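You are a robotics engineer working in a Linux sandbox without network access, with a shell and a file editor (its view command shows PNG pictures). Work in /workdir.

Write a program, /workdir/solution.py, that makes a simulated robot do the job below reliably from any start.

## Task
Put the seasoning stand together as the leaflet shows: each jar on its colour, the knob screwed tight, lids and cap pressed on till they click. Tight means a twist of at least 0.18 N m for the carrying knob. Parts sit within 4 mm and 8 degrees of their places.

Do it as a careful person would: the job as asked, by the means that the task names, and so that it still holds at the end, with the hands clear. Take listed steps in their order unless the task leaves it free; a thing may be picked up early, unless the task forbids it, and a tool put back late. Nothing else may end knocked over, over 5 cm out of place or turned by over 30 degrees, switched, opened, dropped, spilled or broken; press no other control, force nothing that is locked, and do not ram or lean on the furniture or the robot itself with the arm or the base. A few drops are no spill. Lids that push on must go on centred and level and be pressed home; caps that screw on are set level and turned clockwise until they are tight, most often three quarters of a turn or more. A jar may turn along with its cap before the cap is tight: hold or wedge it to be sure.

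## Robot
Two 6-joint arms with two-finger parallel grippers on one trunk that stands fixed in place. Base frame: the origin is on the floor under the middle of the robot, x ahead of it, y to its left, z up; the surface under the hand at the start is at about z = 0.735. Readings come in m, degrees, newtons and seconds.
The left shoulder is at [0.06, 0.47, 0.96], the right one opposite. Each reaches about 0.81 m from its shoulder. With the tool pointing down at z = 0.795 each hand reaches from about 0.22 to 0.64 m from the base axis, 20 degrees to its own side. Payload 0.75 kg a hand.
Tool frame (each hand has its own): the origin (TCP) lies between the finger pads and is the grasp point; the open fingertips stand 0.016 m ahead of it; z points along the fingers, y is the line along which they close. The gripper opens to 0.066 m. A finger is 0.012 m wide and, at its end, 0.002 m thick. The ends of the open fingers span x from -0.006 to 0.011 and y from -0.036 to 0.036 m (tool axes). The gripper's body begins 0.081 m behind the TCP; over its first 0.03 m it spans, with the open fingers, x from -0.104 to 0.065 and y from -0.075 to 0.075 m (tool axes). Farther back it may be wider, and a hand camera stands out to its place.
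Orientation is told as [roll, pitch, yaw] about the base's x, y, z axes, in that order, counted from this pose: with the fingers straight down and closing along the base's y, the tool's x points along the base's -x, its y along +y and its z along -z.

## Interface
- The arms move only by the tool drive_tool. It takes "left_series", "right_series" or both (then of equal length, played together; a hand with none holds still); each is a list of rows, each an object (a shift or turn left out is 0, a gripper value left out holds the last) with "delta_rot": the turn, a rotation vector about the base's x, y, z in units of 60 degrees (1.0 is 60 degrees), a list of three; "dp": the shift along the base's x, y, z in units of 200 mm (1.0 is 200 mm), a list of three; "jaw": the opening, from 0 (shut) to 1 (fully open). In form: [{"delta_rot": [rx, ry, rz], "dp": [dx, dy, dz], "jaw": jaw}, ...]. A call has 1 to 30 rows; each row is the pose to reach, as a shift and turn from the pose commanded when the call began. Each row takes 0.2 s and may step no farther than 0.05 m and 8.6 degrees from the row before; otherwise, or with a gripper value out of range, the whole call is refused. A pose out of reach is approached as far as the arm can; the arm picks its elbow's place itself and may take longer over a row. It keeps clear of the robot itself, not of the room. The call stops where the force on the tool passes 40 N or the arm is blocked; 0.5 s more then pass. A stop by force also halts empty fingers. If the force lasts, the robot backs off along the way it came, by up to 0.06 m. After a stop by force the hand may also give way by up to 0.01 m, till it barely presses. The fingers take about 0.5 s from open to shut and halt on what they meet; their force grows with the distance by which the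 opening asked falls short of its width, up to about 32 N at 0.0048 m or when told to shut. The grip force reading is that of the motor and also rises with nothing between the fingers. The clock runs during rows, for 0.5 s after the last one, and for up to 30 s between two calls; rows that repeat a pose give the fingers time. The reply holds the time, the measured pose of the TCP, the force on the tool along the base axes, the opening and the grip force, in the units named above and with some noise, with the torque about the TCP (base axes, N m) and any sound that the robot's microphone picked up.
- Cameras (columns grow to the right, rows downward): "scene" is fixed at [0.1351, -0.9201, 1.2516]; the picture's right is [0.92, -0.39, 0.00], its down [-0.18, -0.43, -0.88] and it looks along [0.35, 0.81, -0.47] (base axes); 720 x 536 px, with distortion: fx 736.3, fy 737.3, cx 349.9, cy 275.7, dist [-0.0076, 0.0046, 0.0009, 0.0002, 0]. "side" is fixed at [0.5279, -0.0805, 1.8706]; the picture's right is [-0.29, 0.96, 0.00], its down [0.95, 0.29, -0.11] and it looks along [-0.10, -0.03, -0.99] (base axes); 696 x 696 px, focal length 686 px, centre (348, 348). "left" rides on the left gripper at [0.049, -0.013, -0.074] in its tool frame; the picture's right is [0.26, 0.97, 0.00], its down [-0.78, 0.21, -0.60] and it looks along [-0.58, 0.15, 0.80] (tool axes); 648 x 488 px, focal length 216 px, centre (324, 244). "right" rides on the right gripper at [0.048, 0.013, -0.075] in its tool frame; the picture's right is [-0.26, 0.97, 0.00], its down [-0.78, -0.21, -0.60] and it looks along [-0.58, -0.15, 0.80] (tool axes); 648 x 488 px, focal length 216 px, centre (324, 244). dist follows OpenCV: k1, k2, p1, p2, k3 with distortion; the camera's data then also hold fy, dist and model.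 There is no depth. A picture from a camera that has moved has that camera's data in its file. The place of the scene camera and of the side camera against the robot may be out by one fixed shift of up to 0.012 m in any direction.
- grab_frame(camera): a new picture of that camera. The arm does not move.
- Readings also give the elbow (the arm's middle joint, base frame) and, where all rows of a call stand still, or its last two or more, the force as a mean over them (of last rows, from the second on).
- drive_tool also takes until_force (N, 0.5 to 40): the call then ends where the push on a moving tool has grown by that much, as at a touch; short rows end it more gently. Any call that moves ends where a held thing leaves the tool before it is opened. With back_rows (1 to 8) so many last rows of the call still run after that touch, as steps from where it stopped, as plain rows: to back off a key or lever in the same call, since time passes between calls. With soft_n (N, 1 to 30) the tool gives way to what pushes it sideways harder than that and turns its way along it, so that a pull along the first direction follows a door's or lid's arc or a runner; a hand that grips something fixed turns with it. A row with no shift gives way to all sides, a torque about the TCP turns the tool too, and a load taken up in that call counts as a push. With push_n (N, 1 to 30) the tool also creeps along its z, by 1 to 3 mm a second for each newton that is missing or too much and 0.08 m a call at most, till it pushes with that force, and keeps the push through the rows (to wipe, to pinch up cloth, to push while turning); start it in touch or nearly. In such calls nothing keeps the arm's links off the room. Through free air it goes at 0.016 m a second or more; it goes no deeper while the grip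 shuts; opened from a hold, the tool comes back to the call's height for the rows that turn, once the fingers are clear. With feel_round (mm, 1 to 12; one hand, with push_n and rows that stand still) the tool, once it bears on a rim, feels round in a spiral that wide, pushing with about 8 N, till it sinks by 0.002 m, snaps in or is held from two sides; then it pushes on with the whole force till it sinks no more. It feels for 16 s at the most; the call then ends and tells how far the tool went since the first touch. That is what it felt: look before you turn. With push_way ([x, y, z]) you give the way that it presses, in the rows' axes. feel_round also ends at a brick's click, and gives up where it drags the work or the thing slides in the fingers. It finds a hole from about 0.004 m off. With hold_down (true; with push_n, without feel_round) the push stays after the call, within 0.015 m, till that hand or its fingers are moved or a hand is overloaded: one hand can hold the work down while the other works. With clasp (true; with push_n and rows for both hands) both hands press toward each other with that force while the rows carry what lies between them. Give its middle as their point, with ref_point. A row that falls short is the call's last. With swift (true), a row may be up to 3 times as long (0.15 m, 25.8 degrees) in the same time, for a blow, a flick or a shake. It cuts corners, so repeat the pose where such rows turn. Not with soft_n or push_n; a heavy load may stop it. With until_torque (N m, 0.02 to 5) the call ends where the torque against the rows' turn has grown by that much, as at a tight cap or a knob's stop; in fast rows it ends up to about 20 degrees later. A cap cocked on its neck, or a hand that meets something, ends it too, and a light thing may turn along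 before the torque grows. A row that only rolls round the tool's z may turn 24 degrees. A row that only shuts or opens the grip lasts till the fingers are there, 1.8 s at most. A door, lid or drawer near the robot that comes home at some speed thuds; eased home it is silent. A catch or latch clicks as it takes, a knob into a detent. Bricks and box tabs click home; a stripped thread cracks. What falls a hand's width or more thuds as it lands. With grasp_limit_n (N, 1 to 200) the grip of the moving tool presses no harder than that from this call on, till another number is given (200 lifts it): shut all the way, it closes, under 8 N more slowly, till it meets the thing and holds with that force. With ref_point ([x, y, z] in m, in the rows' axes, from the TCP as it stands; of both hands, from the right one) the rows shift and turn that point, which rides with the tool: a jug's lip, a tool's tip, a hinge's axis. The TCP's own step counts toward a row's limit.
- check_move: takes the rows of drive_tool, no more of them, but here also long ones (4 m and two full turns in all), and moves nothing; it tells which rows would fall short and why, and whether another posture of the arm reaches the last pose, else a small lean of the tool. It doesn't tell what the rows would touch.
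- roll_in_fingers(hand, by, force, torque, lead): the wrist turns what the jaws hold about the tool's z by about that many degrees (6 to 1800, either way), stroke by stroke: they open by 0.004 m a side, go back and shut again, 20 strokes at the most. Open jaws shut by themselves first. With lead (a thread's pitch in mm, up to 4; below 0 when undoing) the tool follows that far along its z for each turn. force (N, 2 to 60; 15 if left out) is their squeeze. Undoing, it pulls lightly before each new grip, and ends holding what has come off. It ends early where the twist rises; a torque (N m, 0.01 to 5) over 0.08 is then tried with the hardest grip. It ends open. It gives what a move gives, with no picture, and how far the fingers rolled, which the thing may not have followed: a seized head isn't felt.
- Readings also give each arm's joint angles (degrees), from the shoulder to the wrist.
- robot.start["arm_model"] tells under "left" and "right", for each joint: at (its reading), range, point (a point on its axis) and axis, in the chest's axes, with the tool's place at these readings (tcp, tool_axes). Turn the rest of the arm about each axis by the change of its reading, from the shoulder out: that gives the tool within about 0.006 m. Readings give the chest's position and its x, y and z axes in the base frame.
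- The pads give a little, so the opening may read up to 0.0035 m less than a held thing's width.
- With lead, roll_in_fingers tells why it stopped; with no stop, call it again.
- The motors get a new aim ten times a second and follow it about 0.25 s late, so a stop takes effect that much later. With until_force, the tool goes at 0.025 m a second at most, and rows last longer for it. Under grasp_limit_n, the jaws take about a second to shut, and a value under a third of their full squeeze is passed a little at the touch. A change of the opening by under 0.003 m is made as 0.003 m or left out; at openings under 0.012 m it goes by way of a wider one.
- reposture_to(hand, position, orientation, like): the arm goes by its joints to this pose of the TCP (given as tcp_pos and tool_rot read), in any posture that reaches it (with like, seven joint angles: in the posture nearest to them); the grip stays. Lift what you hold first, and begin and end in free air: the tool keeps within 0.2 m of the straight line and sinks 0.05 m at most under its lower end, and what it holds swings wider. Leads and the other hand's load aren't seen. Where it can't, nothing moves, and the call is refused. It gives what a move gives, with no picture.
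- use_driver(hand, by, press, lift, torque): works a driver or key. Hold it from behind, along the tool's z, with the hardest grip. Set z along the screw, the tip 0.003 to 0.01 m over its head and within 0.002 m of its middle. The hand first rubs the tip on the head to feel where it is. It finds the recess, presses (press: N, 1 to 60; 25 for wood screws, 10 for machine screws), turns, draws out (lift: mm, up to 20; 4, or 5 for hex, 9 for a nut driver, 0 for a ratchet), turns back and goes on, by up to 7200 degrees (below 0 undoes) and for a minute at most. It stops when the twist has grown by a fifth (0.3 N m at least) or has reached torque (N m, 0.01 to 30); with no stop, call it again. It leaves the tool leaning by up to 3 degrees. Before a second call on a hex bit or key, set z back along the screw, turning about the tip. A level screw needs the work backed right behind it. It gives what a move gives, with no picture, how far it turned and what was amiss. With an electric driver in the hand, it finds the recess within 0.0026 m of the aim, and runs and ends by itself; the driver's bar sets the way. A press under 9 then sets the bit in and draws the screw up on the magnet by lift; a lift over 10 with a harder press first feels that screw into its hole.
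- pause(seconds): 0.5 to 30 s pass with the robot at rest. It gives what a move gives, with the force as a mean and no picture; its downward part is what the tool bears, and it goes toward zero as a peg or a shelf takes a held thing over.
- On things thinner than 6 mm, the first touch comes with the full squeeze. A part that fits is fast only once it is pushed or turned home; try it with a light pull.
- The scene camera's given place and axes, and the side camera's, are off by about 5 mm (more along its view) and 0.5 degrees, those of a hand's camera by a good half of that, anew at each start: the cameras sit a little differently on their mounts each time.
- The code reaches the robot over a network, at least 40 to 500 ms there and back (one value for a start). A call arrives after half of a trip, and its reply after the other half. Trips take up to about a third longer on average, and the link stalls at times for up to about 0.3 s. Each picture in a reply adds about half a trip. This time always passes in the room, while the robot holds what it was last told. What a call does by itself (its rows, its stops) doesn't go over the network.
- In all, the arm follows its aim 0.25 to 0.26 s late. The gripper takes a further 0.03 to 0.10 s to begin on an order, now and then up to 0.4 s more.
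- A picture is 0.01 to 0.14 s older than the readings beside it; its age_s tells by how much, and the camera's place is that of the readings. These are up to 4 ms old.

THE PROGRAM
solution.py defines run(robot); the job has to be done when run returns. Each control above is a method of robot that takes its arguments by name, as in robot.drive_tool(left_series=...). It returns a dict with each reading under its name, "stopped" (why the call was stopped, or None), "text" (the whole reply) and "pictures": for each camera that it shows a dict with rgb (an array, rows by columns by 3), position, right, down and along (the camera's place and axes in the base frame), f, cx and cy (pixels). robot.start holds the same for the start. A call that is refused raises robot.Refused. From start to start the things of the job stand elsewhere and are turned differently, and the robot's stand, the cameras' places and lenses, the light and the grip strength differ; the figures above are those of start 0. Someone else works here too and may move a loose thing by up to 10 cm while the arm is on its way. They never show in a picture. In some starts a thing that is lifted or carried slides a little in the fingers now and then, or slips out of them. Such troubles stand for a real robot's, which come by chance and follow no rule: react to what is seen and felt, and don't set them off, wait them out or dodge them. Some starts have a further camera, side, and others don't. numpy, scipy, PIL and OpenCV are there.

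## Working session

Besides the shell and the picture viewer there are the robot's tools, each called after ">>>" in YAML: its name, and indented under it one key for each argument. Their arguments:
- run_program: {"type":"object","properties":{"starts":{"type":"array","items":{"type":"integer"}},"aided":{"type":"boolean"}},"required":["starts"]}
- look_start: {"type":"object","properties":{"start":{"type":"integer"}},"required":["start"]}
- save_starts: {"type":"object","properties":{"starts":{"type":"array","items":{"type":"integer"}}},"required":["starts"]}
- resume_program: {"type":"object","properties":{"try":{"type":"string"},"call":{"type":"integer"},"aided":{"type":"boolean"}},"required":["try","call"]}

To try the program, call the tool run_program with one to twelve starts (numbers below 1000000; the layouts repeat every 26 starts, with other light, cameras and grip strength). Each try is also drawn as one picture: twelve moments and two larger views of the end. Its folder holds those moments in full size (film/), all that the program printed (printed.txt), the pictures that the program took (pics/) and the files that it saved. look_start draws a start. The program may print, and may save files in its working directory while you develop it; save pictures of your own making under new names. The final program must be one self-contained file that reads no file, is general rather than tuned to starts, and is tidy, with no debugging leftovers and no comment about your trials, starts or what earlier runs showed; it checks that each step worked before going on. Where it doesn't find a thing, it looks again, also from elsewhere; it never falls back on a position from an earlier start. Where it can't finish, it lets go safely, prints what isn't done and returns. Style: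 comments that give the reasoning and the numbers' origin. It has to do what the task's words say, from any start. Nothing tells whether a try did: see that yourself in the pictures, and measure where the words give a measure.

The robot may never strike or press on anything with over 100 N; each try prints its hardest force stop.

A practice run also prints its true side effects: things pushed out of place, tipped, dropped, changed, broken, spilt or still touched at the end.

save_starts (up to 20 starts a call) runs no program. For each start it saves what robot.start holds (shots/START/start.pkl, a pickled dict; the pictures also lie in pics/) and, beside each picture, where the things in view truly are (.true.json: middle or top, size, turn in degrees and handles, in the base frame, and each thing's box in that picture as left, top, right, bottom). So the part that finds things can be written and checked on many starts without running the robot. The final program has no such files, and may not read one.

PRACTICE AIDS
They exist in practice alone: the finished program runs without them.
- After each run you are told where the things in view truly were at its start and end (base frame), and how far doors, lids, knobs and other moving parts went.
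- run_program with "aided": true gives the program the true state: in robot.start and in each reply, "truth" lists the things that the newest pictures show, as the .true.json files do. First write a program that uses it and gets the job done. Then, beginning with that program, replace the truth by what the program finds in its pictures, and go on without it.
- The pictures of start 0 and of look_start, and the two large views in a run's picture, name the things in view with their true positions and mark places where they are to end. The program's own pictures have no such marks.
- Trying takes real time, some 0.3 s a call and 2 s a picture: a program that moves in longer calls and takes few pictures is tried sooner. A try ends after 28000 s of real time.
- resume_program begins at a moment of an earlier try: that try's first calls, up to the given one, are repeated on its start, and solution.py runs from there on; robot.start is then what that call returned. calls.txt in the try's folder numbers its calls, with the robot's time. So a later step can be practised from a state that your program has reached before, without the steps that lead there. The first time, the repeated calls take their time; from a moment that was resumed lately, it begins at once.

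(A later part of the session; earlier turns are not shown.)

```bash
cd /workdir; cat src/a_geom.py src/b_parts.py
```

```text
"""Puts the seasoning stand together in the leaflet's order.

The arms' readings are degrees off and the parts have about a millimetre of play. So everything is measured with the hand
cameras, by fitting the parts' edges, and one filter keeps track of both the arms' errors and the parts' poses. Each
step is checked by sight, by the fingers' width, by its click or by its twist, and is planned anew if it went wrong.
"""
import itertools
from collections import namedtuple
from contextlib import contextmanager
from functools import cached_property, lru_cache

import cv2
import numpy as np
from scipy import ndimage
from scipy.spatial import ConvexHull
from scipy.spatial.transform import Rotation

MM = 0.001
DEG = np.pi / 180
UP = np.array([0.0, 0.0, 1.0])


# ---------------------------------------------------------------- poses (4 x 4 matrices)

def frame(rot=np.eye(3), pos=(0, 0, 0)):
    """A pose, or a stack of poses."""
    pose = np.zeros(np.broadcast_shapes(np.shape(rot)[:-2], np.shape(pos)[:-1]) + (4, 4))
    pose[..., :3, :3], pose[..., :3, 3], pose[..., 3, 3] = rot, pos, 1
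    return pose


def shift(x=0.0, y=0.0, z=0.0):
    return frame(pos=[x, y, z])


def inverse(pose):
    back = np.swapaxes(pose[..., :3, :3], -1, -2)
    return frame(back, -(back @ pose[..., :3, 3:])[..., 0])


def apply(pose, points):
    moved = np.asarray(points) @ np.swapaxes(pose[..., :3, :3], -1, -2)
    return moved + (pose[..., None, :3, 3] if np.ndim(points) > 1 else pose[..., :3, 3])


def unit(v):
    return v / (np.linalg.norm(v, axis=-1, keepdims=True) + 1e-12)


def turn(vector):
    return cv2.Rodrigues(np.asarray(vector, float))[0]


def turn_of(rot):
    return Rotation.from_matrix(rot).as_rotvec()


def spin(angles, i, j):
    rots = np.zeros(np.shape(angles) + (3, 3)) + np.eye(3)
    rots[..., i, i] = rots[..., j, j] = np.cos(angles)
    rots[..., j, i] = np.sin(angles)
    rots[..., i, j] = -np.sin(angles)
    return rots


def rot_y(angles):
    return spin(angles, 2, 0)


def rot_z(angles):
    return spin(angles, 0, 1)


def wrap(a):
    return (a + np.pi) % (2 * np.pi) - np.pi


def angle_between(a, b):
    return np.arctan2(np.linalg.norm(np.cross(a, b)), np.dot(a, b))


def swing(a, b):
    """The shortest rotation that takes direction a to direction b."""
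    return turn(unit(np.cross(a, b) + [1e-9, 0, 0]) * angle_between(a, b))


def nudge(step, pivot):
    """The motion that turns by step[3:] about a pivot and shifts it by step[:3]."""
    rot = turn(step[3:])
    return frame(rot, pivot + step[:3] - rot @ pivot)


def difference(goal, pose):
    """Shift of the origin and rotation vector that take pose to goal."""
    return np.r_[goal[:3, 3] - pose[:3, 3], turn_of(goal[:3, :3] @ pose[:3, :3].T)]


def spread(shifts, turns, axes=np.eye(3)):
    """A 6 x 6 covariance from standard deviations along and about the given axes."""
    root = np.kron(np.eye(2), axes) * np.r_[np.ones(3) * shifts, np.ones(3) * turns]
    return root @ root.T


def carry(old, new):
    """The matrix that takes a small motion told about one pivot to the same motion about another."""
    matrix = np.eye(6)
    matrix[:3, 3:] = np.cross(np.eye(3), new - old).T
    return matrix


# ---------------------------------------------------------------- shapes
# Each shape can tell its edges (for the cameras), which lines of sight it blocks, and how far
# points are from it (for keeping clear). Edges are rows of point and step to the next point.

EDGE_STEP = 1.0 * MM


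def circle(x, y, z, radius):
    count = max(16, int(2 * np.pi * radius / EDGE_STEP))
    a = np.arange(count) * 2 * np.pi / count
    step = 2 * np.pi * radius / count
    return np.c_[x + radius * np.cos(a), y + radius * np.sin(a), z + 0 * a,
                 -step * np.sin(a), step * np.cos(a), 0 * a]


def line(a, b):
    a, b = np.asarray(a, float), np.asarray(b, float)
    count = max(2, int(np.linalg.norm(b - a) / EDGE_STEP))
    return np.c_[a + np.outer(np.arange(count) + 0.5, b - a) / count, np.tile((b - a) / count, (count, 1))]


def z_span(points, ray, low, high):
    """The stretch of each ray (0 at the point, 1 at the eye) that lies between two heights."""
    rise = np.where(np.abs(ray[:, 2]) < 1e-9, 1e-9, ray[:, 2])
    a, b = (low - points[:, 2]) / rise, (high - points[:, 2]) / rise
    return np.maximum(np.minimum(a, b), 0), np.minimum(np.maximum(a, b), 1)


class Lathe:
    """A turned solid, from its profile of (radius, height) in mm, and the rings that show on it."""

    def __init__(self, profile, rings, centre=(0, 0)):
        self.profile = np.array(profile, float) * MM
        self.rings = np.vstack([np.zeros((0, 6))] + [circle(0, 0, z * MM, r * MM) for r, z in rings])
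        self.centre = np.r_[centre, 0] * MM
        self.bands = [(a, b) for a, b in zip(self.profile, self.profile[1:]) if b[1] > a[1]]

    def edges(self, eye):
        eye = eye - self.centre
        found, away, bearing = [self.rings], np.hypot(eye[0], eye[1]), np.arctan2(eye[1], eye[0])
        for (r0, z0), (r1, z1) in self.bands:
            cosine = (r0 + (r1 - r0) * (eye[2] - z0) / (z1 - z0)) / max(away, 1e-6)
            if abs(cosine) < 1:
                for a in bearing + np.arccos(cosine) * np.array([-1, 1]):
                    c, s = np.cos(a), np.sin(a)
                    found.append(line([r0 * c, r0 * s, z0], [r1 * c, r1 * s, z1]))
        return np.vstack(found) + np.r_[self.centre, 0, 0, 0]

    def blocks(self, points, eye, skin):
        points, ray = points - self.centre, eye - points
        hit = np.zeros(len(points), bool)
        for (r0, z0), (r1, z1) in self.bands:
            t0, t1 = z_span(points, ray, z0 + 0.1 * MM, z1 - 0.1 * MM)
            slope = (r1 - r0) / (z1 - z0)
            radius, growth = r0 + skin + slope * (points[:, 2] - z0), slope * ray[:, 2]
            a = ray[:, 0] ** 2 + ray[:, 1] ** 2 - growth ** 2
            b = points[:, 0] * ray[:, 0] + points[:, 1] * ray[:, 1] - radius * growth
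            c = points[:, 0] ** 2 + points[:, 1] ** 2 - radius ** 2
            for t in (t0, t1, np.clip(-b / np.where(a > 1e-12, a, 1e-12), t0, t1)):
                hit |= (t0 < t1) & (a * t * t + 2 * b * t + c < 0)
        return hit

    def distance(self, points):
        points = points - self.centre
        r, z = np.hypot(points[..., 0], points[..., 1]), points[..., 2]
        best = np.inf
        for (r0, z0), (r1, z1) in self.bands:
            side = r - np.interp(z, [z0, z1], [r0, r1])
            end = np.maximum(z0 - z, z - z1)
            best = np.minimum(best, np.where((side > 0) & (end > 0), np.hypot(side, end), np.maximum(side, end)))
        return best

    def skin(self):
        """Points on the surface."""
        heights = [(r, z) for (r0, z0), (r1, z1) in self.bands
                   for r, z in np.linspace([r0, z0], [r1, z1], 2 + int((z1 - z0) / (12 * MM)))]
        a = np.arange(12) * np.pi / 6
        return np.vstack([np.c_[r * np.cos(a), r * np.sin(a), z + 0 * a] for r, z in heights]) + self.centre


class Slab:
    """A board (lowest and highest corner, mm) with round holes (x, y, radius, height of the floor)."""

    def __init__(self, low, high, holes=(), discs=(), foot=True):
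        self.low, self.high = np.array(low, float) * MM, np.array(high, float) * MM
        self.holes = np.array(holes, float).reshape(-1, 4) * MM
        (x0, y0, z0), (x1, y1, z1) = self.low, self.high
        corners = [(x0, y0), (x1, y0), (x1, y1), (x0, y1), (x0, y0)]
        found = [line([*a, z], [*b, z]) for a, b in zip(corners, corners[1:]) for z in (z1, z0)[:1 + foot]]
        found += [circle(x, y, z, r) for x, y, r, floor in self.holes for z in (z1, floor)]
        found += [circle(*np.array([x, y, z, r]) * MM) for x, y, r, z in discs]
        self.lines = np.vstack(found)

    def edges(self, eye):
        return self.lines

    def blocks(self, points, eye, skin):
        ray = eye - points
        ray = np.where(np.abs(ray) < 1e-9, 1e-9, ray)
        grow = np.array([skin, skin, -0.1 * MM])
        a, b = (self.low - grow - points) / ray, (self.high + grow - points) / ray
        t0, t1 = np.maximum(np.minimum(a, b).max(1), 0), np.minimum(np.maximum(a, b).min(1), 1)
        hit = t0 < t1
        enter, leave = points + t0[:, None] * ray, points + t1[:, None] * ray
        for x, y, r, floor in self.holes:
            hit &= ~((np.hypot(*(enter[:, :2] - [x, y]).T) < r - skin) & (enter[:, 2] > floor - 0.5 * MM)
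                     & (np.hypot(*(leave[:, :2] - [x, y]).T) < r - skin))
        return hit

    def distance(self, points):
        beyond = np.maximum(self.low - points, points - self.high)
        best = np.linalg.norm(np.maximum(beyond, 0), axis=-1) + np.minimum(beyond.max(-1), 0)
        for x, y, r, floor in self.holes:
            inside = r - np.hypot(points[..., 0] - x, points[..., 1] - y)
            best = np.maximum(best, np.minimum(inside, points[..., 2] - floor) if floor > self.low[2] else inside)
        return best

    def skin(self):
        return np.vstack([self.lines[::12, :3], self.low, self.high])


class Hull:
    """A convex piece of the gripper, from its corners in mm."""

    def __init__(self, corners):
        self.corners = np.array(corners, float) * MM
        self.faces = np.unique(ConvexHull(self.corners).equations.round(7), axis=0)

    def blocks(self, points, eye, skin):
        outside = points @ self.faces[:, :3].T + self.faces[:, 3] - skin
        rate = (eye - points) @ self.faces[:, :3].T
        t = -outside / np.where(np.abs(rate) < 1e-12, 1e-12, rate)
        return np.where(rate < 0, t, 0).max(1).clip(0) < np.where(rate >= 0, t, 1).min(1).clip(None, 1)

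    def distance(self, points):
        return (points @ self.faces[:, :3].T + self.faces[:, 3]).max(-1)


# ---------------------------------------------------------------- the kit and the gripper
# Sizes are in mm, measured on the parts. A turned part has its origin in the middle of its foot.
# The bench (the mat and what is fixed round it) has its origin on the mat, where the base is laid out.

MAT_TOP, TABLE_TOP = 0.745, 0.735
CORNERS = {"sugar jar": (-1, -1), "chilli jar": (-1, 1), "pickle jar": (1, -1), "peanut jar": (1, 1)}
WELLS = {jar: (35 * x, 56 * y) for jar, (x, y) in CORNERS.items()}
SPOON_HOLES = {jar: (35 * x, 108 * y) for jar, (x, y) in CORNERS.items()}
POT_HOLE = (-46, 0)
COLLARS = [(-37, 254.7 + 60 * k) for k in (-1, 0, 1, 2)]
RAILS = (112.9, 284.7, 16)
BASE_TOP, FLOOR, PLATE_FOOT, PLATE_TOP, STUD_TOP = 19.5, 10, 49.5, 54.5, 67.2


class Wire:
    """Edges of a body, or with nothing behind them."""

    def __init__(self, rows, body=None):
        self.rows, self.body = np.vstack(rows), body

    def edges(self, eye):
        return self.rows

    def blocks(self, points, eye, skin):
        return self.body.blocks(points, eye, skin) if self.body else np.zeros(len(points), bool)


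class Warped:
    """A shape with its x, y and z axes laid along three given vectors, of any length, and its origin moved (mm)."""

    def __init__(self, shape, axes, origin):
        self.shape, self.there = shape, frame(np.transpose(axes), np.array(origin) * MM)
        self.back = np.linalg.inv(self.there)

    def edges(self, eye):
        rows = self.shape.edges(apply(self.back, eye))
        return np.c_[apply(self.there, rows[:, :3]), rows[:, 3:] @ self.there[:3, :3].T]

    def blocks(self, points, eye, skin):
        return self.shape.blocks(apply(self.back, points), apply(self.back, eye), skin)


def drum(radius, low, high, bore=0):
    return Lathe([(radius, low), (radius, high)], [(r, z) for r in (radius, bore) if r for z in (low, high)])


class Kind:
    """What a camera sees of a part, what it is to keep clear of, and its height."""

    def __init__(self, seen, solid=None, height=0):
        self.seen, self.solid, self.height = seen, solid or seen, height * MM
        self.skin = np.vstack([shape.skin() for shape in self.solid])
        self.boxes = [(shape.skin().min(0), shape.skin().max(0)) for shape in self.solid]
        self.middle = (self.skin.min(0) + self.skin.max(0)) / 2
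        self.reach = np.linalg.norm(self.skin - self.middle, axis=1).max()


FIXED = [Slab([-86.9, -416.3, -10], [195, 418.7, 0], foot=False)] + [
    Lathe([(12, 0), (12, 15.5)], [(12, 0), (12, 15.5)], at) for at in COLLARS]
RIM = Slab([195, -416, -10], [203, 418, 14.5])  # behind the mat; only its near edge stands out from the table
# Also to be kept clear of: the leaning leaflet (in two steps) and the wall at the table's left end.
BENCH = Kind(FIXED + [Wire([line([0.195, -0.4, 0.0145], [0.195, 0.4, 0.0145])], RIM)],
             FIXED + [RIM, Slab([228, -310, -10], [420, 130, 100]), Slab([265, -310, 100], [420, 130, 300]),
                      Slab([-115, 590, -10], [400, 800, 700])])
BASE = Kind([Slab([-70, -125, 0], [70, 125, BASE_TOP],
                  [(*at, 25.7, FLOOR) for at in WELLS.values()] + [(*at, 6.7, FLOOR) for at in SPOON_HOLES.values()]
                  + [(*POT_HOLE, 13.75, FLOOR)], [(*at, 18.9, FLOOR) for at in WELLS.values()]),
             Lathe([(3, BASE_TOP), (3, STUD_TOP)], [(3, STUD_TOP)])], height=BASE_TOP)
PLATE = Kind([Slab([-70, -125, 0], [70, 125, 5], [(*at, 26.5, 0) for at in WELLS.values()]
                   + [(*at, 7.6, 0) for at in SPOON_HOLES.values()] + [(*POT_HOLE, 14.6, 0), (0, 0, 3.5, 0)])], height=5)
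SPACER = Kind([drum(11, 0, 30, 3.5)], height=30)
KNOB = Kind([Lathe([(10.9, 0), (10.9, 18), (7.8, 30), (7.8, 64), (16.8, 69.5), (16.8, 86.2), (14.2, 90)],
                   [(10.9, 0), (10.9, 18), (16.8, 69.5), (16.8, 86.2), (14.2, 90)])], height=90)
# The glass hardly shows, so a jar is measured by its contents.
JAR = Kind([drum(22.5, 4.2, 55)], [drum(25, 0, 70)], height=70)
NECK = Lathe([(25, 55), (25, 59), (23, 62), (23, 69.5)], [(23, 69.5)])
LID = Kind([Lathe([(28, 0), (28, 9.6), (7.1, 9.6), (7.1, 23), (1, 25)], [(28, 9.6), (7.1, 9.6), (7.1, 23)])], height=25)
POT = Kind([Lathe([(12.8, 1.5), (12.8, 61), (10.8, 61), (10.8, 67.8)], [(12.8, 1.5), (12.8, 61), (10.8, 61), (10.8, 67.8)])],
           [Lathe([(12.8, 0), (12.8, 61), (10.8, 61), (10.8, 70)], [])], height=70)
CAP = Kind([Lathe([(15, 0), (15, 17), (13, 19)], [(15, 0), (15, 17), (13, 19)])], height=19)
BOWL = Warped(Lathe([(13, 0), (8, 5)], [(13, 0), (8, 5)]), [(0, 0, 1.33), (0, 1, 0), (1, 0, 0)], (-3, 0, 86.7))  # an oval dish
SPOON = Kind([Lathe([(6, 0), (6, 70.6), (5, 71.6)], [(6, 0), (5, 71.6)]), BOWL],
             [drum(6, 0, 70), Slab([-4.5, -9, 70], [4.5, 9, 104]), Slab([-4.5, -13, 77], [4.5, 13, 97])], height=104)

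# A finger's cross-sections in the tool frame: z, lowest and highest x, and how far its inner and
# outer face lie outside half the opening.
FINGER = np.array([[15.4, -1.5, 8.4, 0, 1.8], [-38.6, -21, 19.3, 5.5, 26.1],
                   [-50, -26, 31, 6.6, 30], [-78, -26, 26, 0, 30]])
# Balls (x, y, z, radius) round the rail, the hand camera, the block opposite it, and the wrist.
BODY = np.array([(x, y, -95, 14) for x in (-10, 10) for y in range(-63, 64, 18)]
                + [(x, y, -84, 15) for x in (32, 50) for y in (-14, 14)]
                + [(x, y, -120, 22) for x in (-87, -62, -35) for y in (-8, 8)]
                + [(0, 0, z, 40) for z in (-128, -160, -200)], float)
GRIP_POINT = np.array([3, 0, 9]) * MM  # in the tool frame: the middle of the flat ends of the fingers


def finger_corners(sections, width, side):
    return [(x, side * (width / 2 / MM + y), z) for z, x0, x1, y0, y1 in sections for x in (x0, x1) for y in (y0, y1)]


def finger_hulls(width):
    """What the fingers hide. Their inner faces are flat all the way as far as the camera sees them."""
    sections = np.c_[FINGER[:, :3], 0.102 * (15.4 - FINGER[:, 0]), FINGER[:, 4]]
    return [Hull(finger_corners(sections[k:k + n], width, side)) for k, n in ((0, 2), (1, 3)) for side in (-1, 1)]


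def finger_edges(width):
    """The sharp edges of both fingers; they show the camera where it sits on the hand."""
    def at(x, z, out=0.0):
        return np.array([x, width / 2 / MM + 0.52 + 0.102 * (10 - z) + out, z]) * MM
    near, far, notch = at(8.4, 15.4), at(-1.5, 15.4), at(2.23, -2.22)
    rows = np.vstack([line(near, far), line(far, at(-26.5, -54)), line(near, at(20, -42)),
                      line(at(8.4, 15.4, 1.74), at(19.3, -38.6, 20.6)), line(notch, at(-17.1, -56.2)),
                      line(notch, at(11.7, -48.8)), line(at(-17.1, -56.2), at(15, -56.2))])
    return Wire([rows, rows * [1, -1, 1, 1, -1, 1]])


def hand_balls(width):
    """Points on the fingers and balls round the rest of the hand (x, y, z, radius in m).

    The farther from the fingertips, the more each is grown: the hand's tilt is less sure than its place.
    """
    heights = np.array([15.4, 12, 8, 4, 0, -5, -11, -18, -25, -32, -39, -50, -62, -75])
    sections = np.array([np.interp(-heights, -FINGER[:, 0], column) for column in FINGER.T]).T
    middles = [(z, (x0 + x1) / 2, (x0 + x1) / 2, y0, y1) for z, x0, x1, y0, y1 in sections]
    points = np.unique([p for side in (-1, 1) for p in finger_corners([*sections, *middles], width, side)], axis=0)
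    balls = np.vstack([np.c_[points, np.zeros(len(points))], BODY])
    balls[:, 3] += 0.022 * (15.4 - balls[:, 2])
    return balls * MM
```

```bash
cd /workdir; cat src/c_see.py
```

```text
# ---------------------------------------------------------------- fitting edges

class View:
    """A picture, with the pose of its camera (columns: right, down, along) as far as it is known."""

    def __init__(self, picture):
        rgb = np.ascontiguousarray(picture["rgb"])
        self.f, self.centre = picture["f"], np.array([picture["cx"], picture["cy"]]) - 0.5
        if "dist" in picture:
            lens, plain = (np.array([[self.f, 0, self.centre[0]], [0, fy, self.centre[1]], [0, 0, 1]])
                           for fy in (picture["fy"], self.f))
            rgb = cv2.undistort(rgb, lens, np.array(picture["dist"], float), None, plain)
        axes = np.array([picture["right"], picture["down"], picture["along"]], float).T
        self.pose = frame(Rotation.from_matrix(axes).as_matrix(), picture["position"])
        self.rgb, self.size = rgb, np.array(rgb.shape[1::-1])
        self.fingers = []

    @property
    @lru_cache(maxsize=1)  # big, and quickly made again
    def smooth(self):
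        return cv2.GaussianBlur(self.rgb.astype(np.float32), (0, 0), 0.6)

    @property
    def eye(self):
        return self.pose[:3, 3]

    def covers(self):
        """The fingers in front of a hand's camera."""
        return [(hull, self.pose @ pose) for hull, pose in self.fingers]

    def project(self, points):
        local = (points - self.eye) @ self.pose[:3, :3]
        return self.f * local[..., :2] / np.maximum(local[..., 2:], 1e-4) + self.centre

    def rays(self, pixels):
        flat = (np.asarray(pixels, float) - self.centre) / self.f
        return np.concatenate([flat, np.ones_like(flat[..., :1])], -1) @ self.pose[:3, :3].T

    def on_plane(self, pixels, height):
        rays = self.rays(pixels)
        return self.eye + rays * (height - self.eye[2]) / np.minimum(rays[..., 2:], -1e-6)

    def inside(self, pixels, margin=3):
        return np.all((pixels > margin) & (pixels < self.size - 1 - margin), axis=-1)

    def pick(self, image, pixels):
        """The image's value at the nearest pixels."""
        x, y = np.moveaxis((pixels + 0.5).clip(0, self.size - 1).astype(int), -1, 0)
        return image[y, x]

    @cached_property
    def edge_map(self):
        """For each pixel and each of 8 directions: how near an edge runs that way (%), less what is usual round there."""
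        gx, gy = (cv2.Sobel(self.smooth, cv2.CV_32F, *order, scale=1 / 8) for order in ((1, 0), (0, 1)))
        xx, xy, yy = (gx * gx).sum(2), (gx * gy).sum(2), (gy * gy).sum(2)
        across = np.arctan2(2 * xy, xx - yy) / 2
        strength = 1 - np.exp(-(xx + yy) / (0.07 * (cv2.blur(self.smooth.mean(2), (5, 5)) + 25)) ** 2)
        maps = [cv2.dilate(strength * np.sin(across - k * np.pi / 8) ** 8, np.ones((3, 3))) for k in range(8)]
        return np.dstack([np.int8(np.round(100 * cv2.GaussianBlur(m, (0, 0), 0.8) - 60 * cv2.GaussianBlur(m, (0, 0), 6)))
                          for m in maps])

    @cached_property
    def past_fingers(self):
        """Which pixels show the room and not the camera's own fingers."""
        pixels = np.moveaxis(np.mgrid[2:self.size[1]:4, 2:self.size[0]:4][::-1], 0, -1)
        behind = hidden(self.eye + self.rays(pixels).reshape(-1, 3), self.eye, self.covers(), 1.5 * MM)
        return cv2.resize(np.uint8(~behind).reshape(pixels.shape[:2]), tuple(self.size), interpolation=cv2.INTER_NEAREST) > 0

    def shows(self, pixels):
        return self.inside(pixels) & self.pick(self.past_fingers, pixels)

    def sample(self, image, pixels):
        pixels = pixels.astype(np.float32)
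        return cv2.remap(image, pixels[..., 0], pixels[..., 1], cv2.INTER_LINEAR, borderMode=cv2.BORDER_REPLICATE)


def hidden(points, eye, solids, skin):
    """Which points lie behind one of the solids, a list of (shape, pose), each grown by skin."""
    out = np.zeros(len(points), bool)
    for shape, pose in solids:
        back = inverse(pose)
        out |= shape.blocks(apply(back, points), apply(back, eye), skin)
    return out


def visible_edges(view, solids, covers, spacing=3.0, most=700):
    """Points and unit tangents on the edges of solids that the camera sees past the covers."""
    rows = []
    for shape, pose in solids:
        local = shape.edges(apply(inverse(pose), view.eye))
        rows.append(np.c_[apply(pose, local[:, :3]), local[:, 3:] @ pose[:3, :3].T])
    rows = np.vstack(rows)
    pixels = view.project(rows[:, :3])
    keep = view.inside(pixels)
    rows, pixels = rows[keep], pixels[keep]
    run = np.cumsum(np.linalg.norm(view.project(rows[:, :3] + rows[:, 3:]) - pixels, axis=1))
    if len(rows):
        rows = rows[np.diff(np.floor(run / max(spacing, run[-1] / (2 * most))), prepend=-1) > 0]
    rows = rows[~hidden(rows[:, :3], view.eye, solids, -0.3 * MM)]
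    rows = rows[~hidden(rows[:, :3], view.eye, covers, 1.0 * MM)]
    return rows[:, :3], unit(rows[:, 3:])


class Profiles:
    """How strongly the picture shows an edge at each offset across each expected edge point."""
    STEP = 0.5

    def __init__(self, view, points, tangents, pivot, reach):
        self.pixels = view.project(points)
        along = unit(view.project(points + 1e-4 * tangents) - self.pixels)
        self.normals = along[:, ::-1] * [1, -1]
        local = (points - view.eye) @ view.pose[:3, :3]
        pull = np.c_[self.normals, -(self.normals * local[:, :2]).sum(1) / local[:, 2]] * view.f / local[:, 2:]
        pull = pull @ view.pose[:3, :3].T
        self.rates = np.c_[pull, np.cross(points - pivot, pull)]  # pixels across the edge per unit of motion
        self.offsets = np.arange(-reach - 2, reach + 2.1, self.STEP)
        grid = self.pixels[:, None] + self.offsets[:, None] * self.normals[:, None]
        colour = sum(view.sample(view.smooth, grid + k * along[:, None]) for k in (-1.2, 0, 1.2)) / 3
        slope = ndimage.gaussian_filter1d(colour, 1.4, axis=1, order=1) / self.STEP
        # Contrast is judged against the local brightness, so that edges count alike in light and shade.
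        # Its peak is found without that division, which would pull it to the darker side.
        self.size = np.linalg.norm(slope, axis=2)
        level = ndimage.uniform_filter1d(colour.mean(2), 9, axis=1) + 25
        self.strength = 1 - np.exp(-(self.size / level / 0.055) ** 2)
        middle = self.size[:, 1:-1]
        self.peaks = np.pad((middle >= self.size[:, :-2]) & (middle > self.size[:, 2:]), ((0, 0), (1, 1)))
        bend = np.minimum(self.size[:, :-2] - 2 * middle + self.size[:, 2:], -1e-9)
        fine = np.pad(((self.size[:, :-2] - self.size[:, 2:]) / (2 * bend)).clip(-1, 1), ((0, 0), (1, 1)))
        self.places = self.offsets + fine * self.STEP

    def table(self, blur):
        """Closeness to a strong edge for every offset."""
        ticks = self.peaks * self.strength
        width = int(3 * blur / self.STEP)
        fall = -0.5 * (np.arange(-width, width + 1) * self.STEP / blur) ** 2
        return np.exp(ndimage.grey_dilation(np.log(ticks + 1e-3), structure=fall[None], mode="constant", cval=-7))

    def search(self, mean, cov, scatter, rng, tries=600):
        """The motion that lays most points on edges: random tries, narrowed round the best ones."""
        weight = np.linalg.inv(cov + 1e-14 * np.eye(6))
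        base = np.arange(len(self.rates))[:, None] * len(self.offsets)
        best = np.zeros((1, 6))
        for _ in range(7):
            sigma = np.sqrt(np.median(np.einsum("ij,jk,ik->i", self.rates, scatter, self.rates)))
            table = self.table(np.clip(0.35 * sigma, 0.8, 4)).ravel()
            steps = best[rng.integers(len(best), size=tries)]
            steps = np.vstack([best, steps + rng.multivariate_normal(np.zeros(6), scatter, tries, method="eigh")])
            index = ((self.rates @ steps.T - self.offsets[0]) / self.STEP + 0.5).astype(int)
            score = table[base + index.clip(0, len(self.offsets) - 1)].sum(0)
            score -= 0.004 * len(base) * np.einsum("ij,jk,ik->i", steps - mean, weight, steps - mean)
            best = steps[np.argsort(-score)[:12]]
            scatter = 0.3 * scatter + 0.15 * np.cov(best.T)
            if sigma < 0.8:
                break
        return best[0]

    def solve(self, step, mean, cov):
        """Robust least squares on the nearest edges; gives the motion, the edges' weight and pull, and matches."""
        weight = np.linalg.inv(cov + 1e-14 * np.eye(6))
        rows = np.arange(len(self.rates))
        for width in (1.6, 1.2, 0.9, 0.7, 0.7, 0.7):
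            miss = self.places - (self.rates @ step)[:, None]
            liking = self.peaks * self.strength * np.exp(-0.5 * (miss / (1.4 * width)) ** 2)
            pick = liking.argmax(1)
            match = liking[rows, pick]
            # Neighbouring points share their errors, so each counts as if it were good to 1 px only.
            normal, pull = (self.rates.T * match) @ self.rates, self.rates.T @ (match * self.places[rows, pick])
            step = np.linalg.solve(normal + weight, pull + weight @ mean)
        return step, normal, pull - normal @ mean, match


# A fit: the motion, what the edges alone say of it (as a weight and a weighted value), the share of
# the edge points that found an edge, and their number.
Fit = namedtuple("Fit", "motion weight pull share count")


def fit(view, solids, covers, cov, pivot, rng, start=np.zeros(6)):
    """The rigid motion (about pivot, with prior cov) that lays the solids' edges on the picture's."""
    motion, wide = nudge(start, pivot), cov
    for lap in range(5):
        points, tangents = visible_edges(view, [(s, motion @ p) for s, p in solids], covers)
        if len(points) < 8:
            return Fit(np.eye(4), np.zeros((6, 6)), np.zeros(6), 0.0, 0)
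        here = apply(motion, pivot)
        mean = np.r_[pivot - here, -turn_of(motion[:3, :3])]
        rates = Profiles(view, points, tangents, here, 0).rates
        sigma = np.sqrt(np.percentile(np.einsum("ij,jk,ik->i", rates, wide, rates), 80))
        profiles = Profiles(view, points, tangents, here, np.clip(3 * sigma, 3, 45).round())
        step = profiles.search(mean, cov, wide, rng) if sigma > 1 else np.zeros(6)
        step, weight, pull, match = profiles.solve(step, mean, cov)
        motion, wide = nudge(step, here) @ motion, wide / 16
        if sigma < 1 and np.abs(rates @ step).mean() < 1:
            break
    return Fit(motion, weight, pull, match.mean(), len(match))
```

```bash
cd /workdir; cat src/j_find.py
```

```text
# ---------------------------------------------------------------- finding things

def grid(x0, x1, y0, y1, step):
    return np.array([(x, y, 0) for x in np.arange(x0, x1, step) for y in np.arange(y0, y1, step)])


def outline_scores(view, solids, motions, most, covers=()):
    """How well the solids' edges lie on the picture's after each of many small motions, and the share in sight."""
    points, tangents = visible_edges(view, solids, covers, most=most)
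    if len(points) < 8:
        return np.zeros((2, len(motions)))
    along = view.project(points + 1e-4 * tangents) - view.project(points)
    ways = np.round(np.arctan2(along[:, 1], along[:, 0]) / (np.pi / 8)).astype(int) % 8
    found = []
    for batch in np.array_split(motions, 1 + len(motions) // 400):
        pixels = view.project(apply(batch, points))
        x, y = np.moveaxis((pixels + 0.5).clip(0, view.size - 1).astype(int), -1, 0)
        shown = view.shows(pixels)
        found.append([(view.edge_map[y, x, ways] * shown).sum(1) / (100 * (shown.sum(1) + 4)), shown.mean(1)])
    return np.hstack(found)


def find_bench(view):
    """The mat's pose in the scene camera's picture, wherever it lies within the arms' reach."""
    best = []
    for angle in np.arange(-6, 7, 2) * DEG:
        pose, shifts = frame(rot_z(angle), [0.48, 0, MAT_TOP]), frame(pos=grid(-0.12, 0.12, -0.3, 0.3, 5 * MM))
        scores = np.prod(outline_scores(view, [(shape, pose) for shape in BENCH.seen + BASE.seen], shifts, 150), 0)
        best.append((scores.max(), shifts[scores.argmax()] @ pose))
    return max(best, key=lambda found: found[0])[1]


# A part's colour as log(R/G), log(B/G) and log(G), each less the mat's in the same picture, which takes out
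# the camera's cast; then the radius and height (mm) of a ring of points that lie within that colour.
TINTS = {"spoon": (0.53, -0.49, -0.3, 3, 45), "plate": (0.38, -0.42, 0.3, 9, 5), "pot": (-0.49, 0.49, -0.5, 6, 35),
         "cap": (0.37, -0.85, 0, 7, 12), "pickle": (0.05, -0.47, 0.1, 12, 30), "chilli": (0.72, -0.26, -0.2, 12, 30),
         "sugar": (0.24, 0.09, 0.5, 12, 30), "lid": (0.25, 0.14, -0.1, 19, 9), "knob": (0.56, -0.09, -0.4, 8, 78),
         "peanut": (0.38, -0.19, 0.2, 12, 30), "spacer": (0.42, -0.28, 0.1, 7, 20)}


def ground(world, places, skip):
    """The height of what a part would lie on at each place."""
    heights = np.full(len(places), TABLE_TOP)
    for thing in {world.bench, world.base, world.plate} - {skip}:
        slab, local = thing.kind.seen[0], apply(inverse(thing.pose), places)
        over = ((local > slab.low) & (local < slab.high))[:, :2].all(1)
        heights[over] = np.maximum(heights[over], thing.pose[2, 3] + slab.high[2])
    return heights


def mat_pixels(world, view):
    mat = apply(world.bench.pose, grid(-0.08, 0.19, -0.41, 0.41, 10 * MM))
    pixels = view.project(mat[ground(world, mat, None) < MAT_TOP + 5 * MM])
    return pixels[view.shows(pixels)]


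class Search:
    """Looks for a part in pictures taken from several sides: by its colour first, then by its outline."""

    def __init__(self, world, views, thing):
        self.world, self.views, self.thing, self.kind = world, views, thing, thing.kind
        *tint, radius, height = TINTS[thing.name.split()[0]]
        self.ring = circle(0, 0, height * MM, radius * MM)[::max(3, int(radius)), :3]
        self.colours = [self.colour_map(view, tint) for view in views]
        self.others = [other for other in world.known() if other is not thing]

    def colour_map(self, view, tint):
        logs = np.log(view.smooth + 4)
        logs = np.dstack([logs[..., 0] - logs[..., 1], logs[..., 2] - logs[..., 1], logs[..., 1]])
        mat = view.pick(logs, mat_pixels(self.world, view))
        # Of what lies there, the greener half is mat for sure.
        off = logs - np.median(mat[mat[:, 0] <= np.median(mat[:, 0])], 0) - tint
        return np.float16(np.exp(-0.5 * ((off / [0.14, 0.12 + 0.15 * abs(tint[1]), 0.9]) ** 2).sum(2)))

    def colour(self, poses):
        """How well the colour suits each pose in each picture, and how much that picture counts."""
        points, found = apply(poses, self.ring), []
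        for view, colours in zip(self.views, self.colours):
            pixels = view.project(points)
            shown = view.shows(pixels).mean(1)
            near = (0.25 / np.linalg.norm(points[:, 0] - view.eye, axis=1)).clip(0, 1) ** 2
            found.append([view.pick(colours, pixels).mean(1, dtype=float), near * shown ** 2])
        return np.moveaxis(found, 1, 0)

    def scores(self, pose, motions, covered=False):
        """How well the part suits the pictures after each motion; if covered, with an eye to what stands in front of it."""
        colours, weights = self.colour(motions @ pose)
        outlines, covers = np.zeros(colours.shape), [solid for other in self.others if covered for solid in other.seen()]
        bare = np.array([1.01 - hidden(apply(pose, self.kind.skin), view.eye, covers, -1 * MM).mean() for view in self.views])
        weights *= (bare / bare.max())[:, None] ** 3
        for k in np.argsort(-weights.mean(1))[:5]:
            outlines[k], shown = outline_scores(self.views[k], [(shape, pose) for shape in self.kind.seen], motions, 30, covers)
            weights[k] *= shown
        weights *= outlines != 0
        return (weights * outlines * (0.25 + colours)).sum(0) / (weights.sum(0) + 0.3)

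    def resting(self):
        """The ways in which the part may rest, each with its middle over the origin and its lowest point at zero."""
        rots = [np.eye(3)] if self.kind is not PLATE else list(rot_z(np.arange(-40, 41, 4) * DEG))
        if self.kind not in (LID, PLATE):
            rots += list(rot_z(np.arange(0, 360, 20) * DEG) @ rot_y(np.pi / 2))
        poses = frame(np.array(rots)) @ shift(*-self.kind.middle)
        poses[:, 2, 3] -= apply(poses, self.kind.skin)[..., 2].min(1)
        return poses

    def free(self, middles, margin):
        """Which of these places no other part takes up. One of the same kind would be found a second time."""
        return np.min([distance_to(other.kind, other.pose, middles) - (other.kind is self.kind) * 3 * MM
                       for other in self.others], 0) > margin

    def candidates(self, places):
        places[:, 2] = ground(self.world, places, self.thing)
        found = []
        for pose in self.resting():
            free = self.free(places + apply(pose, self.kind.middle), 2 * MM)
            colours, weights = self.colour(frame(pos=places[free]) @ pose)
            likely = places[free][(colours * weights).sum(0) > 0.3 * weights.sum(0) + 0.02]
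            # An outline hardly changes within 60 mm, so the places share it tile by tile.
            tiles = np.floor(likely[:, :2] / (60 * MM)) @ [1, 100]
            for tile in np.unique(tiles):
                here = likely[tiles == tile]
                middle = here.mean(0)
                scores = self.scores(shift(*middle) @ pose, frame(pos=here - middle))
                found.append((scores.max(), shift(*here[scores.argmax()]) @ pose))
        return sorted(found, key=lambda candidate: -candidate[0])

    def refine(self, pose, grounded=True):
        """Random tries round a pose, ever closer: the part may also lean on the mat's edge."""
        for size in (1, 1, 0.6, 0.35, 0.2):
            steps = self.world.rng.normal(size=(200, 6)) * size * np.r_[[2.5 * MM] * 3, [6 * DEG] * 3]
            steps[0], middle = 0, apply(pose, self.kind.middle)
            motions = frame(Rotation.from_rotvec(steps[:, 3:]).as_matrix(), middle + steps[:, :3]) @ shift(*-middle)
            if grounded:  # it has to touch the ground, and would rather have its middle low
                points = apply(motions @ pose, self.kind.skin)
                under = ground(self.world, points.reshape(-1, 3), self.thing).reshape(points.shape[:2])
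                motions[:, 2, 3] -= (points[..., 2] - under).min(1)
            scores = self.scores(pose, motions, covered=True) - 15 * grounded * (apply(motions, middle)[:, 2] - middle[2])
            pose = motions[scores.argmax()] @ pose
        return scores.max(), pose

    def right_way_round(self, pose):
        """A lying jar's contents look alike from both ends; the empty neck of the glass tells where its mouth is.

        The neck is faint, so the contents are first fitted closely in each picture.
        The spacer is alike at both ends, and easier to stand up if its top lies toward the robot.
        """
        if pose[2, 2] > 0.5 or self.kind not in (JAR, SPACER):
            return pose
        body, middle = self.kind.seen[0], apply(pose, self.kind.middle)
        flip, votes = frame(rot_y(np.pi), [0, 0, body.profile[:, 1].sum()]), -pose[0, 2]
        if self.kind is JAR:
            cov, votes = spread(np.array([3, 3, 7]) * MM, 3 * DEG, pose[:3, :3]), 0
            for view, weight in zip(self.views, self.colour(pose[None])[1][:, 0]):
                fitted = fit(view, [(body, pose)], view.covers(), cov, middle, self.world.rng).motion @ pose
                for sign, end in ((1, fitted), (-1, fitted @ flip)):
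                    votes += sign * weight * np.prod(outline_scores(view, [(NECK, end)], np.eye(4)[None], 60, [(body, end)]))
        return pose if votes >= 0 else pose @ flip

    def best(self, places, hints=()):
        """The score and pose of the likeliest find among these places, or at one of the poses hinted at."""
        found = [self.refine(pose) for _, pose in self.candidates(places)[:6]] + [self.refine(pose, False) for pose in hints]
        found = [(score, pose) for score, pose in found if self.free(apply(pose, self.kind.middle)[None], 0)]
        score, pose = max(found, key=lambda find: find[0], default=(0, np.eye(4)))
        return score, self.right_way_round(pose)


def viewpoint(world, point, away):
    """The arm and pose that point at a place from so far away with least strain. There the fingers don't hide it."""
    options = []
    for arm in world.arms:
        way = point - SHOULDERS[arm.side]
        poses = np.array([pointing(point, np.arctan2(way[1], way[0]) * share, tilt * DEG) @ shift(0, 0, -away)
                          for share in (0.4, 0.7, 1) for tilt in range(0, 51, 5)])
        costs = posture_costs(arm, poses, 0) + np.where(clearance(world, poses, hand_balls(FULLY_OPEN)) < FAR, 9, 0)
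        options.append((costs.min(), arm.side, arm, poses[costs.argmin()]))
    return min(options)[2:]


def look_round(world, places, away=0.2):
    """Pictures of places on the bench (x, y in mm) from above, all placed by the bench as it is known in the end."""
    places = np.clip(places, [-200, -480], [130, 360]) * MM
    stations, views = [viewpoint(world, apply(world.bench.pose, [x, y, 0]), away) for x, y in places], []
    for arm in dict.fromkeys(arm for arm, _ in stations):
        rest(world, world.other(arm))
        arm.opening = FULLY_OPEN
        for pose in (pose for user, pose in stations if user is arm):
            free_move(world, arm, pose)
            view = world.look(arm)
            if view.placed and len(mat_pixels(world, view)) > 30:
                views.append((view, inverse(world.bench.pose) @ view.pose))
    for view, pose in views:
        view.pose = world.bench.pose @ pose
    return [view for view, _ in views]


# A picture shows about 180 by 400 mm of the table clear of the fingers, so these show every place at least twice.
# Each arm begins where the base or the plate is in sight, which place its camera best.
STATIONS = [(-40, -60), (-40, 140), (-40, 300), (110, 260), (130, 90), (130, -80), (130, -240), (130, -400), (0, -400),
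            (0, -240), (-140, -400), (-140, -260), (-140, -120), (-140, 40)]
# What has been dropped may have rolled to the table's front edge or its ends.
OUTSKIRTS = [(-140, 200), (-100, 360), (-200, 330), (-200, 170), (-200, 20), (-200, -140), (-200, -300), (-200, -460)]
# The score of a find: true ones reach 0.33 to 0.6, look-alikes 0.3 at the most. Near that line, a closer look decides.
FAINT, LIKELY, PLAIN = 0.18, 0.31, 0.36


def locate(world, thing, views, places, hints=()):
    """Search pictures for a part and, if it is there, note its pose. Gives whether it was found."""
    def search(views, places, hints):
        return Search(world, views, thing).best(places, hints) if views else (0, np.eye(4))

    score, pose = search(views, places, hints)
    lying, middle = pose[2, 2] < 0.5, apply(pose, thing.kind.middle)
    if score > FAINT and (score < PLAIN or lying and thing.kind is JAR):  # a jar's glass shows only from close by
        at, along = apply(inverse(world.bench.pose), middle)[:2] / MM, pose[:2, 2] if lying else np.array([0, 1])
        close = look_round(world, [at + reach * along - [15, 0] for reach in (-45, 0, 45)], 0.14)
        score, pose = search(close, grid(-0.03, 0.03, -0.03, 0.03, 4 * MM) + middle, [pose])
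    if score > LIKELY:
        world.put(thing, pose, spread(2.5 * MM, (1 if thing is world.plate else 3) * DEG))
    return score > LIKELY


def table(world, front=-0.23, left=0.44):
    """Places on the table, out to so far in front of and to the left of the bench's origin."""
    return apply(world.bench.pose, grid(front, 0.25, -0.58, left, 4 * MM))


def find_again(world, thing, spots=()):
    """Look for a part round where it was last, then everywhere. It may also be in or on top of one of the spots."""
    seats, found = [(spot.seat, spot.mouths) for spot in spots], False
    hints = [shift(0, 0, up) @ seat for seat, _ in seats for up in (0, 9.5 * MM)]
    if thing in world.stand:
        world.stand.remove(thing)
    if thing.place is not None:
        was, middle = thing.pose, thing.middle
        seats, hints = [(was, thing.mouths)] + seats, [was] + hints
        thing.holder, thing.place, thing.mouths = None, was if thing is world.plate else None, ()
        places = apply(inverse(world.bench.pose), middle)[:2] / MM + [(-70, -60), (50, -60), (50, 60), (-70, 60)]
        found = locate(world, thing, look_round(world, places), grid(-0.15, 0.15, -0.15, 0.15, 4 * MM) + middle, hints)
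    if found or locate(world, thing, look_round(world, STATIONS + OUTSKIRTS), table(world, -0.31, 0.58), hints):
        for seat, mouths in seats:
            if mouths and np.linalg.norm((thing.pose - seat)[:2, 3]) < 6 * MM:
                thing.mouths = mouths
        if any(mouth.on in world.stand for mouth in thing.mouths):
            world.stand.append(thing)


def find_stand(world):
    """The stand has been pushed. Search for its outline round where it was; all that is on it has gone along."""
    views, found = look_round(world, STATIONS[:2] + [(-40, -200)]), []
    shifts = frame(pos=grid(-0.11, 0.11, -0.11, 0.11, 3 * MM))
    for angle in np.arange(-30, 31, 2) * DEG:
        motion = nudge(np.r_[0, 0, 0, 0, 0, angle], world.base.middle)
        solids = [(shape, motion @ pose) for part in world.stand for shape, pose in part.seen()]
        scores = sum((np.prod(outline_scores(view, solids, shifts, 80), 0) for view in views), np.zeros(len(shifts)))
        found.append((scores.max(), shifts[scores.argmax()] @ motion))
    motion = max(found, key=lambda find: find[0])[1]
    for part in world.stand:
        part.place = motion @ part.place
    world.jostle(4 * MM)
    look_round(world, STATIONS[:1])


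def lay_out(world):
    """Find the bench. The base, the plate and the spoons are laid out on it in holders, which the hand cameras go on to check."""
    bench = world.bench
    bench.place = find_bench(View(world.robot.start["pictures"]["scene"]))
    world.doubt(bench, spread([15 * MM, 30 * MM, 0], [0, 0, 1 * DEG]))  # that camera looks along y, at a low angle
    world.put(world.base, bench.pose, spread([3 * MM, 3 * MM, 0], [0, 0, 1 * DEG]))
    world.put(world.plate, bench.pose @ shift(*np.array(RAILS) * MM), spread([3 * MM, 3 * MM, 0.5 * MM], [0, 0, 1 * DEG]))
    for k, at in enumerate(COLLARS):
        spoon, spot = world.add(f"spoon {k + 1}", SPOON), collar(world, at)
        world.put(spoon, spot.seat, spread([0.7 * MM, 0.7 * MM, 0.3 * MM], [1.5 * DEG, 1.5 * DEG, 4 * DEG]))
        spoon.mouths = spot.mouths
    # The most striking parts are listed, and so looked for, first: then the plainer can't be taken for them.
    for name, kind in {"pot": POT, "cap": CAP, "pickle jar": JAR, "chilli jar": JAR, "sugar jar": JAR,
                       **{f"lid {k + 1}": LID for k in range(4)}, "knob": KNOB, "peanut jar": JAR, "spacer": SPACER}.items():
        world.add(name, kind)


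def survey(world):
    """Look for all the loose parts; for those that aren't found, look again from nearer by."""
    for away in (0.2, 0.16):
        missing = [thing for thing in world.things if thing.place is None]
        try:
            views = look_round(world, STATIONS, away) if missing else []
            for thing in missing:
                locate(world, thing, views, table(world))
        except Missed as trouble:
            print(f"Setback: {trouble}")
```

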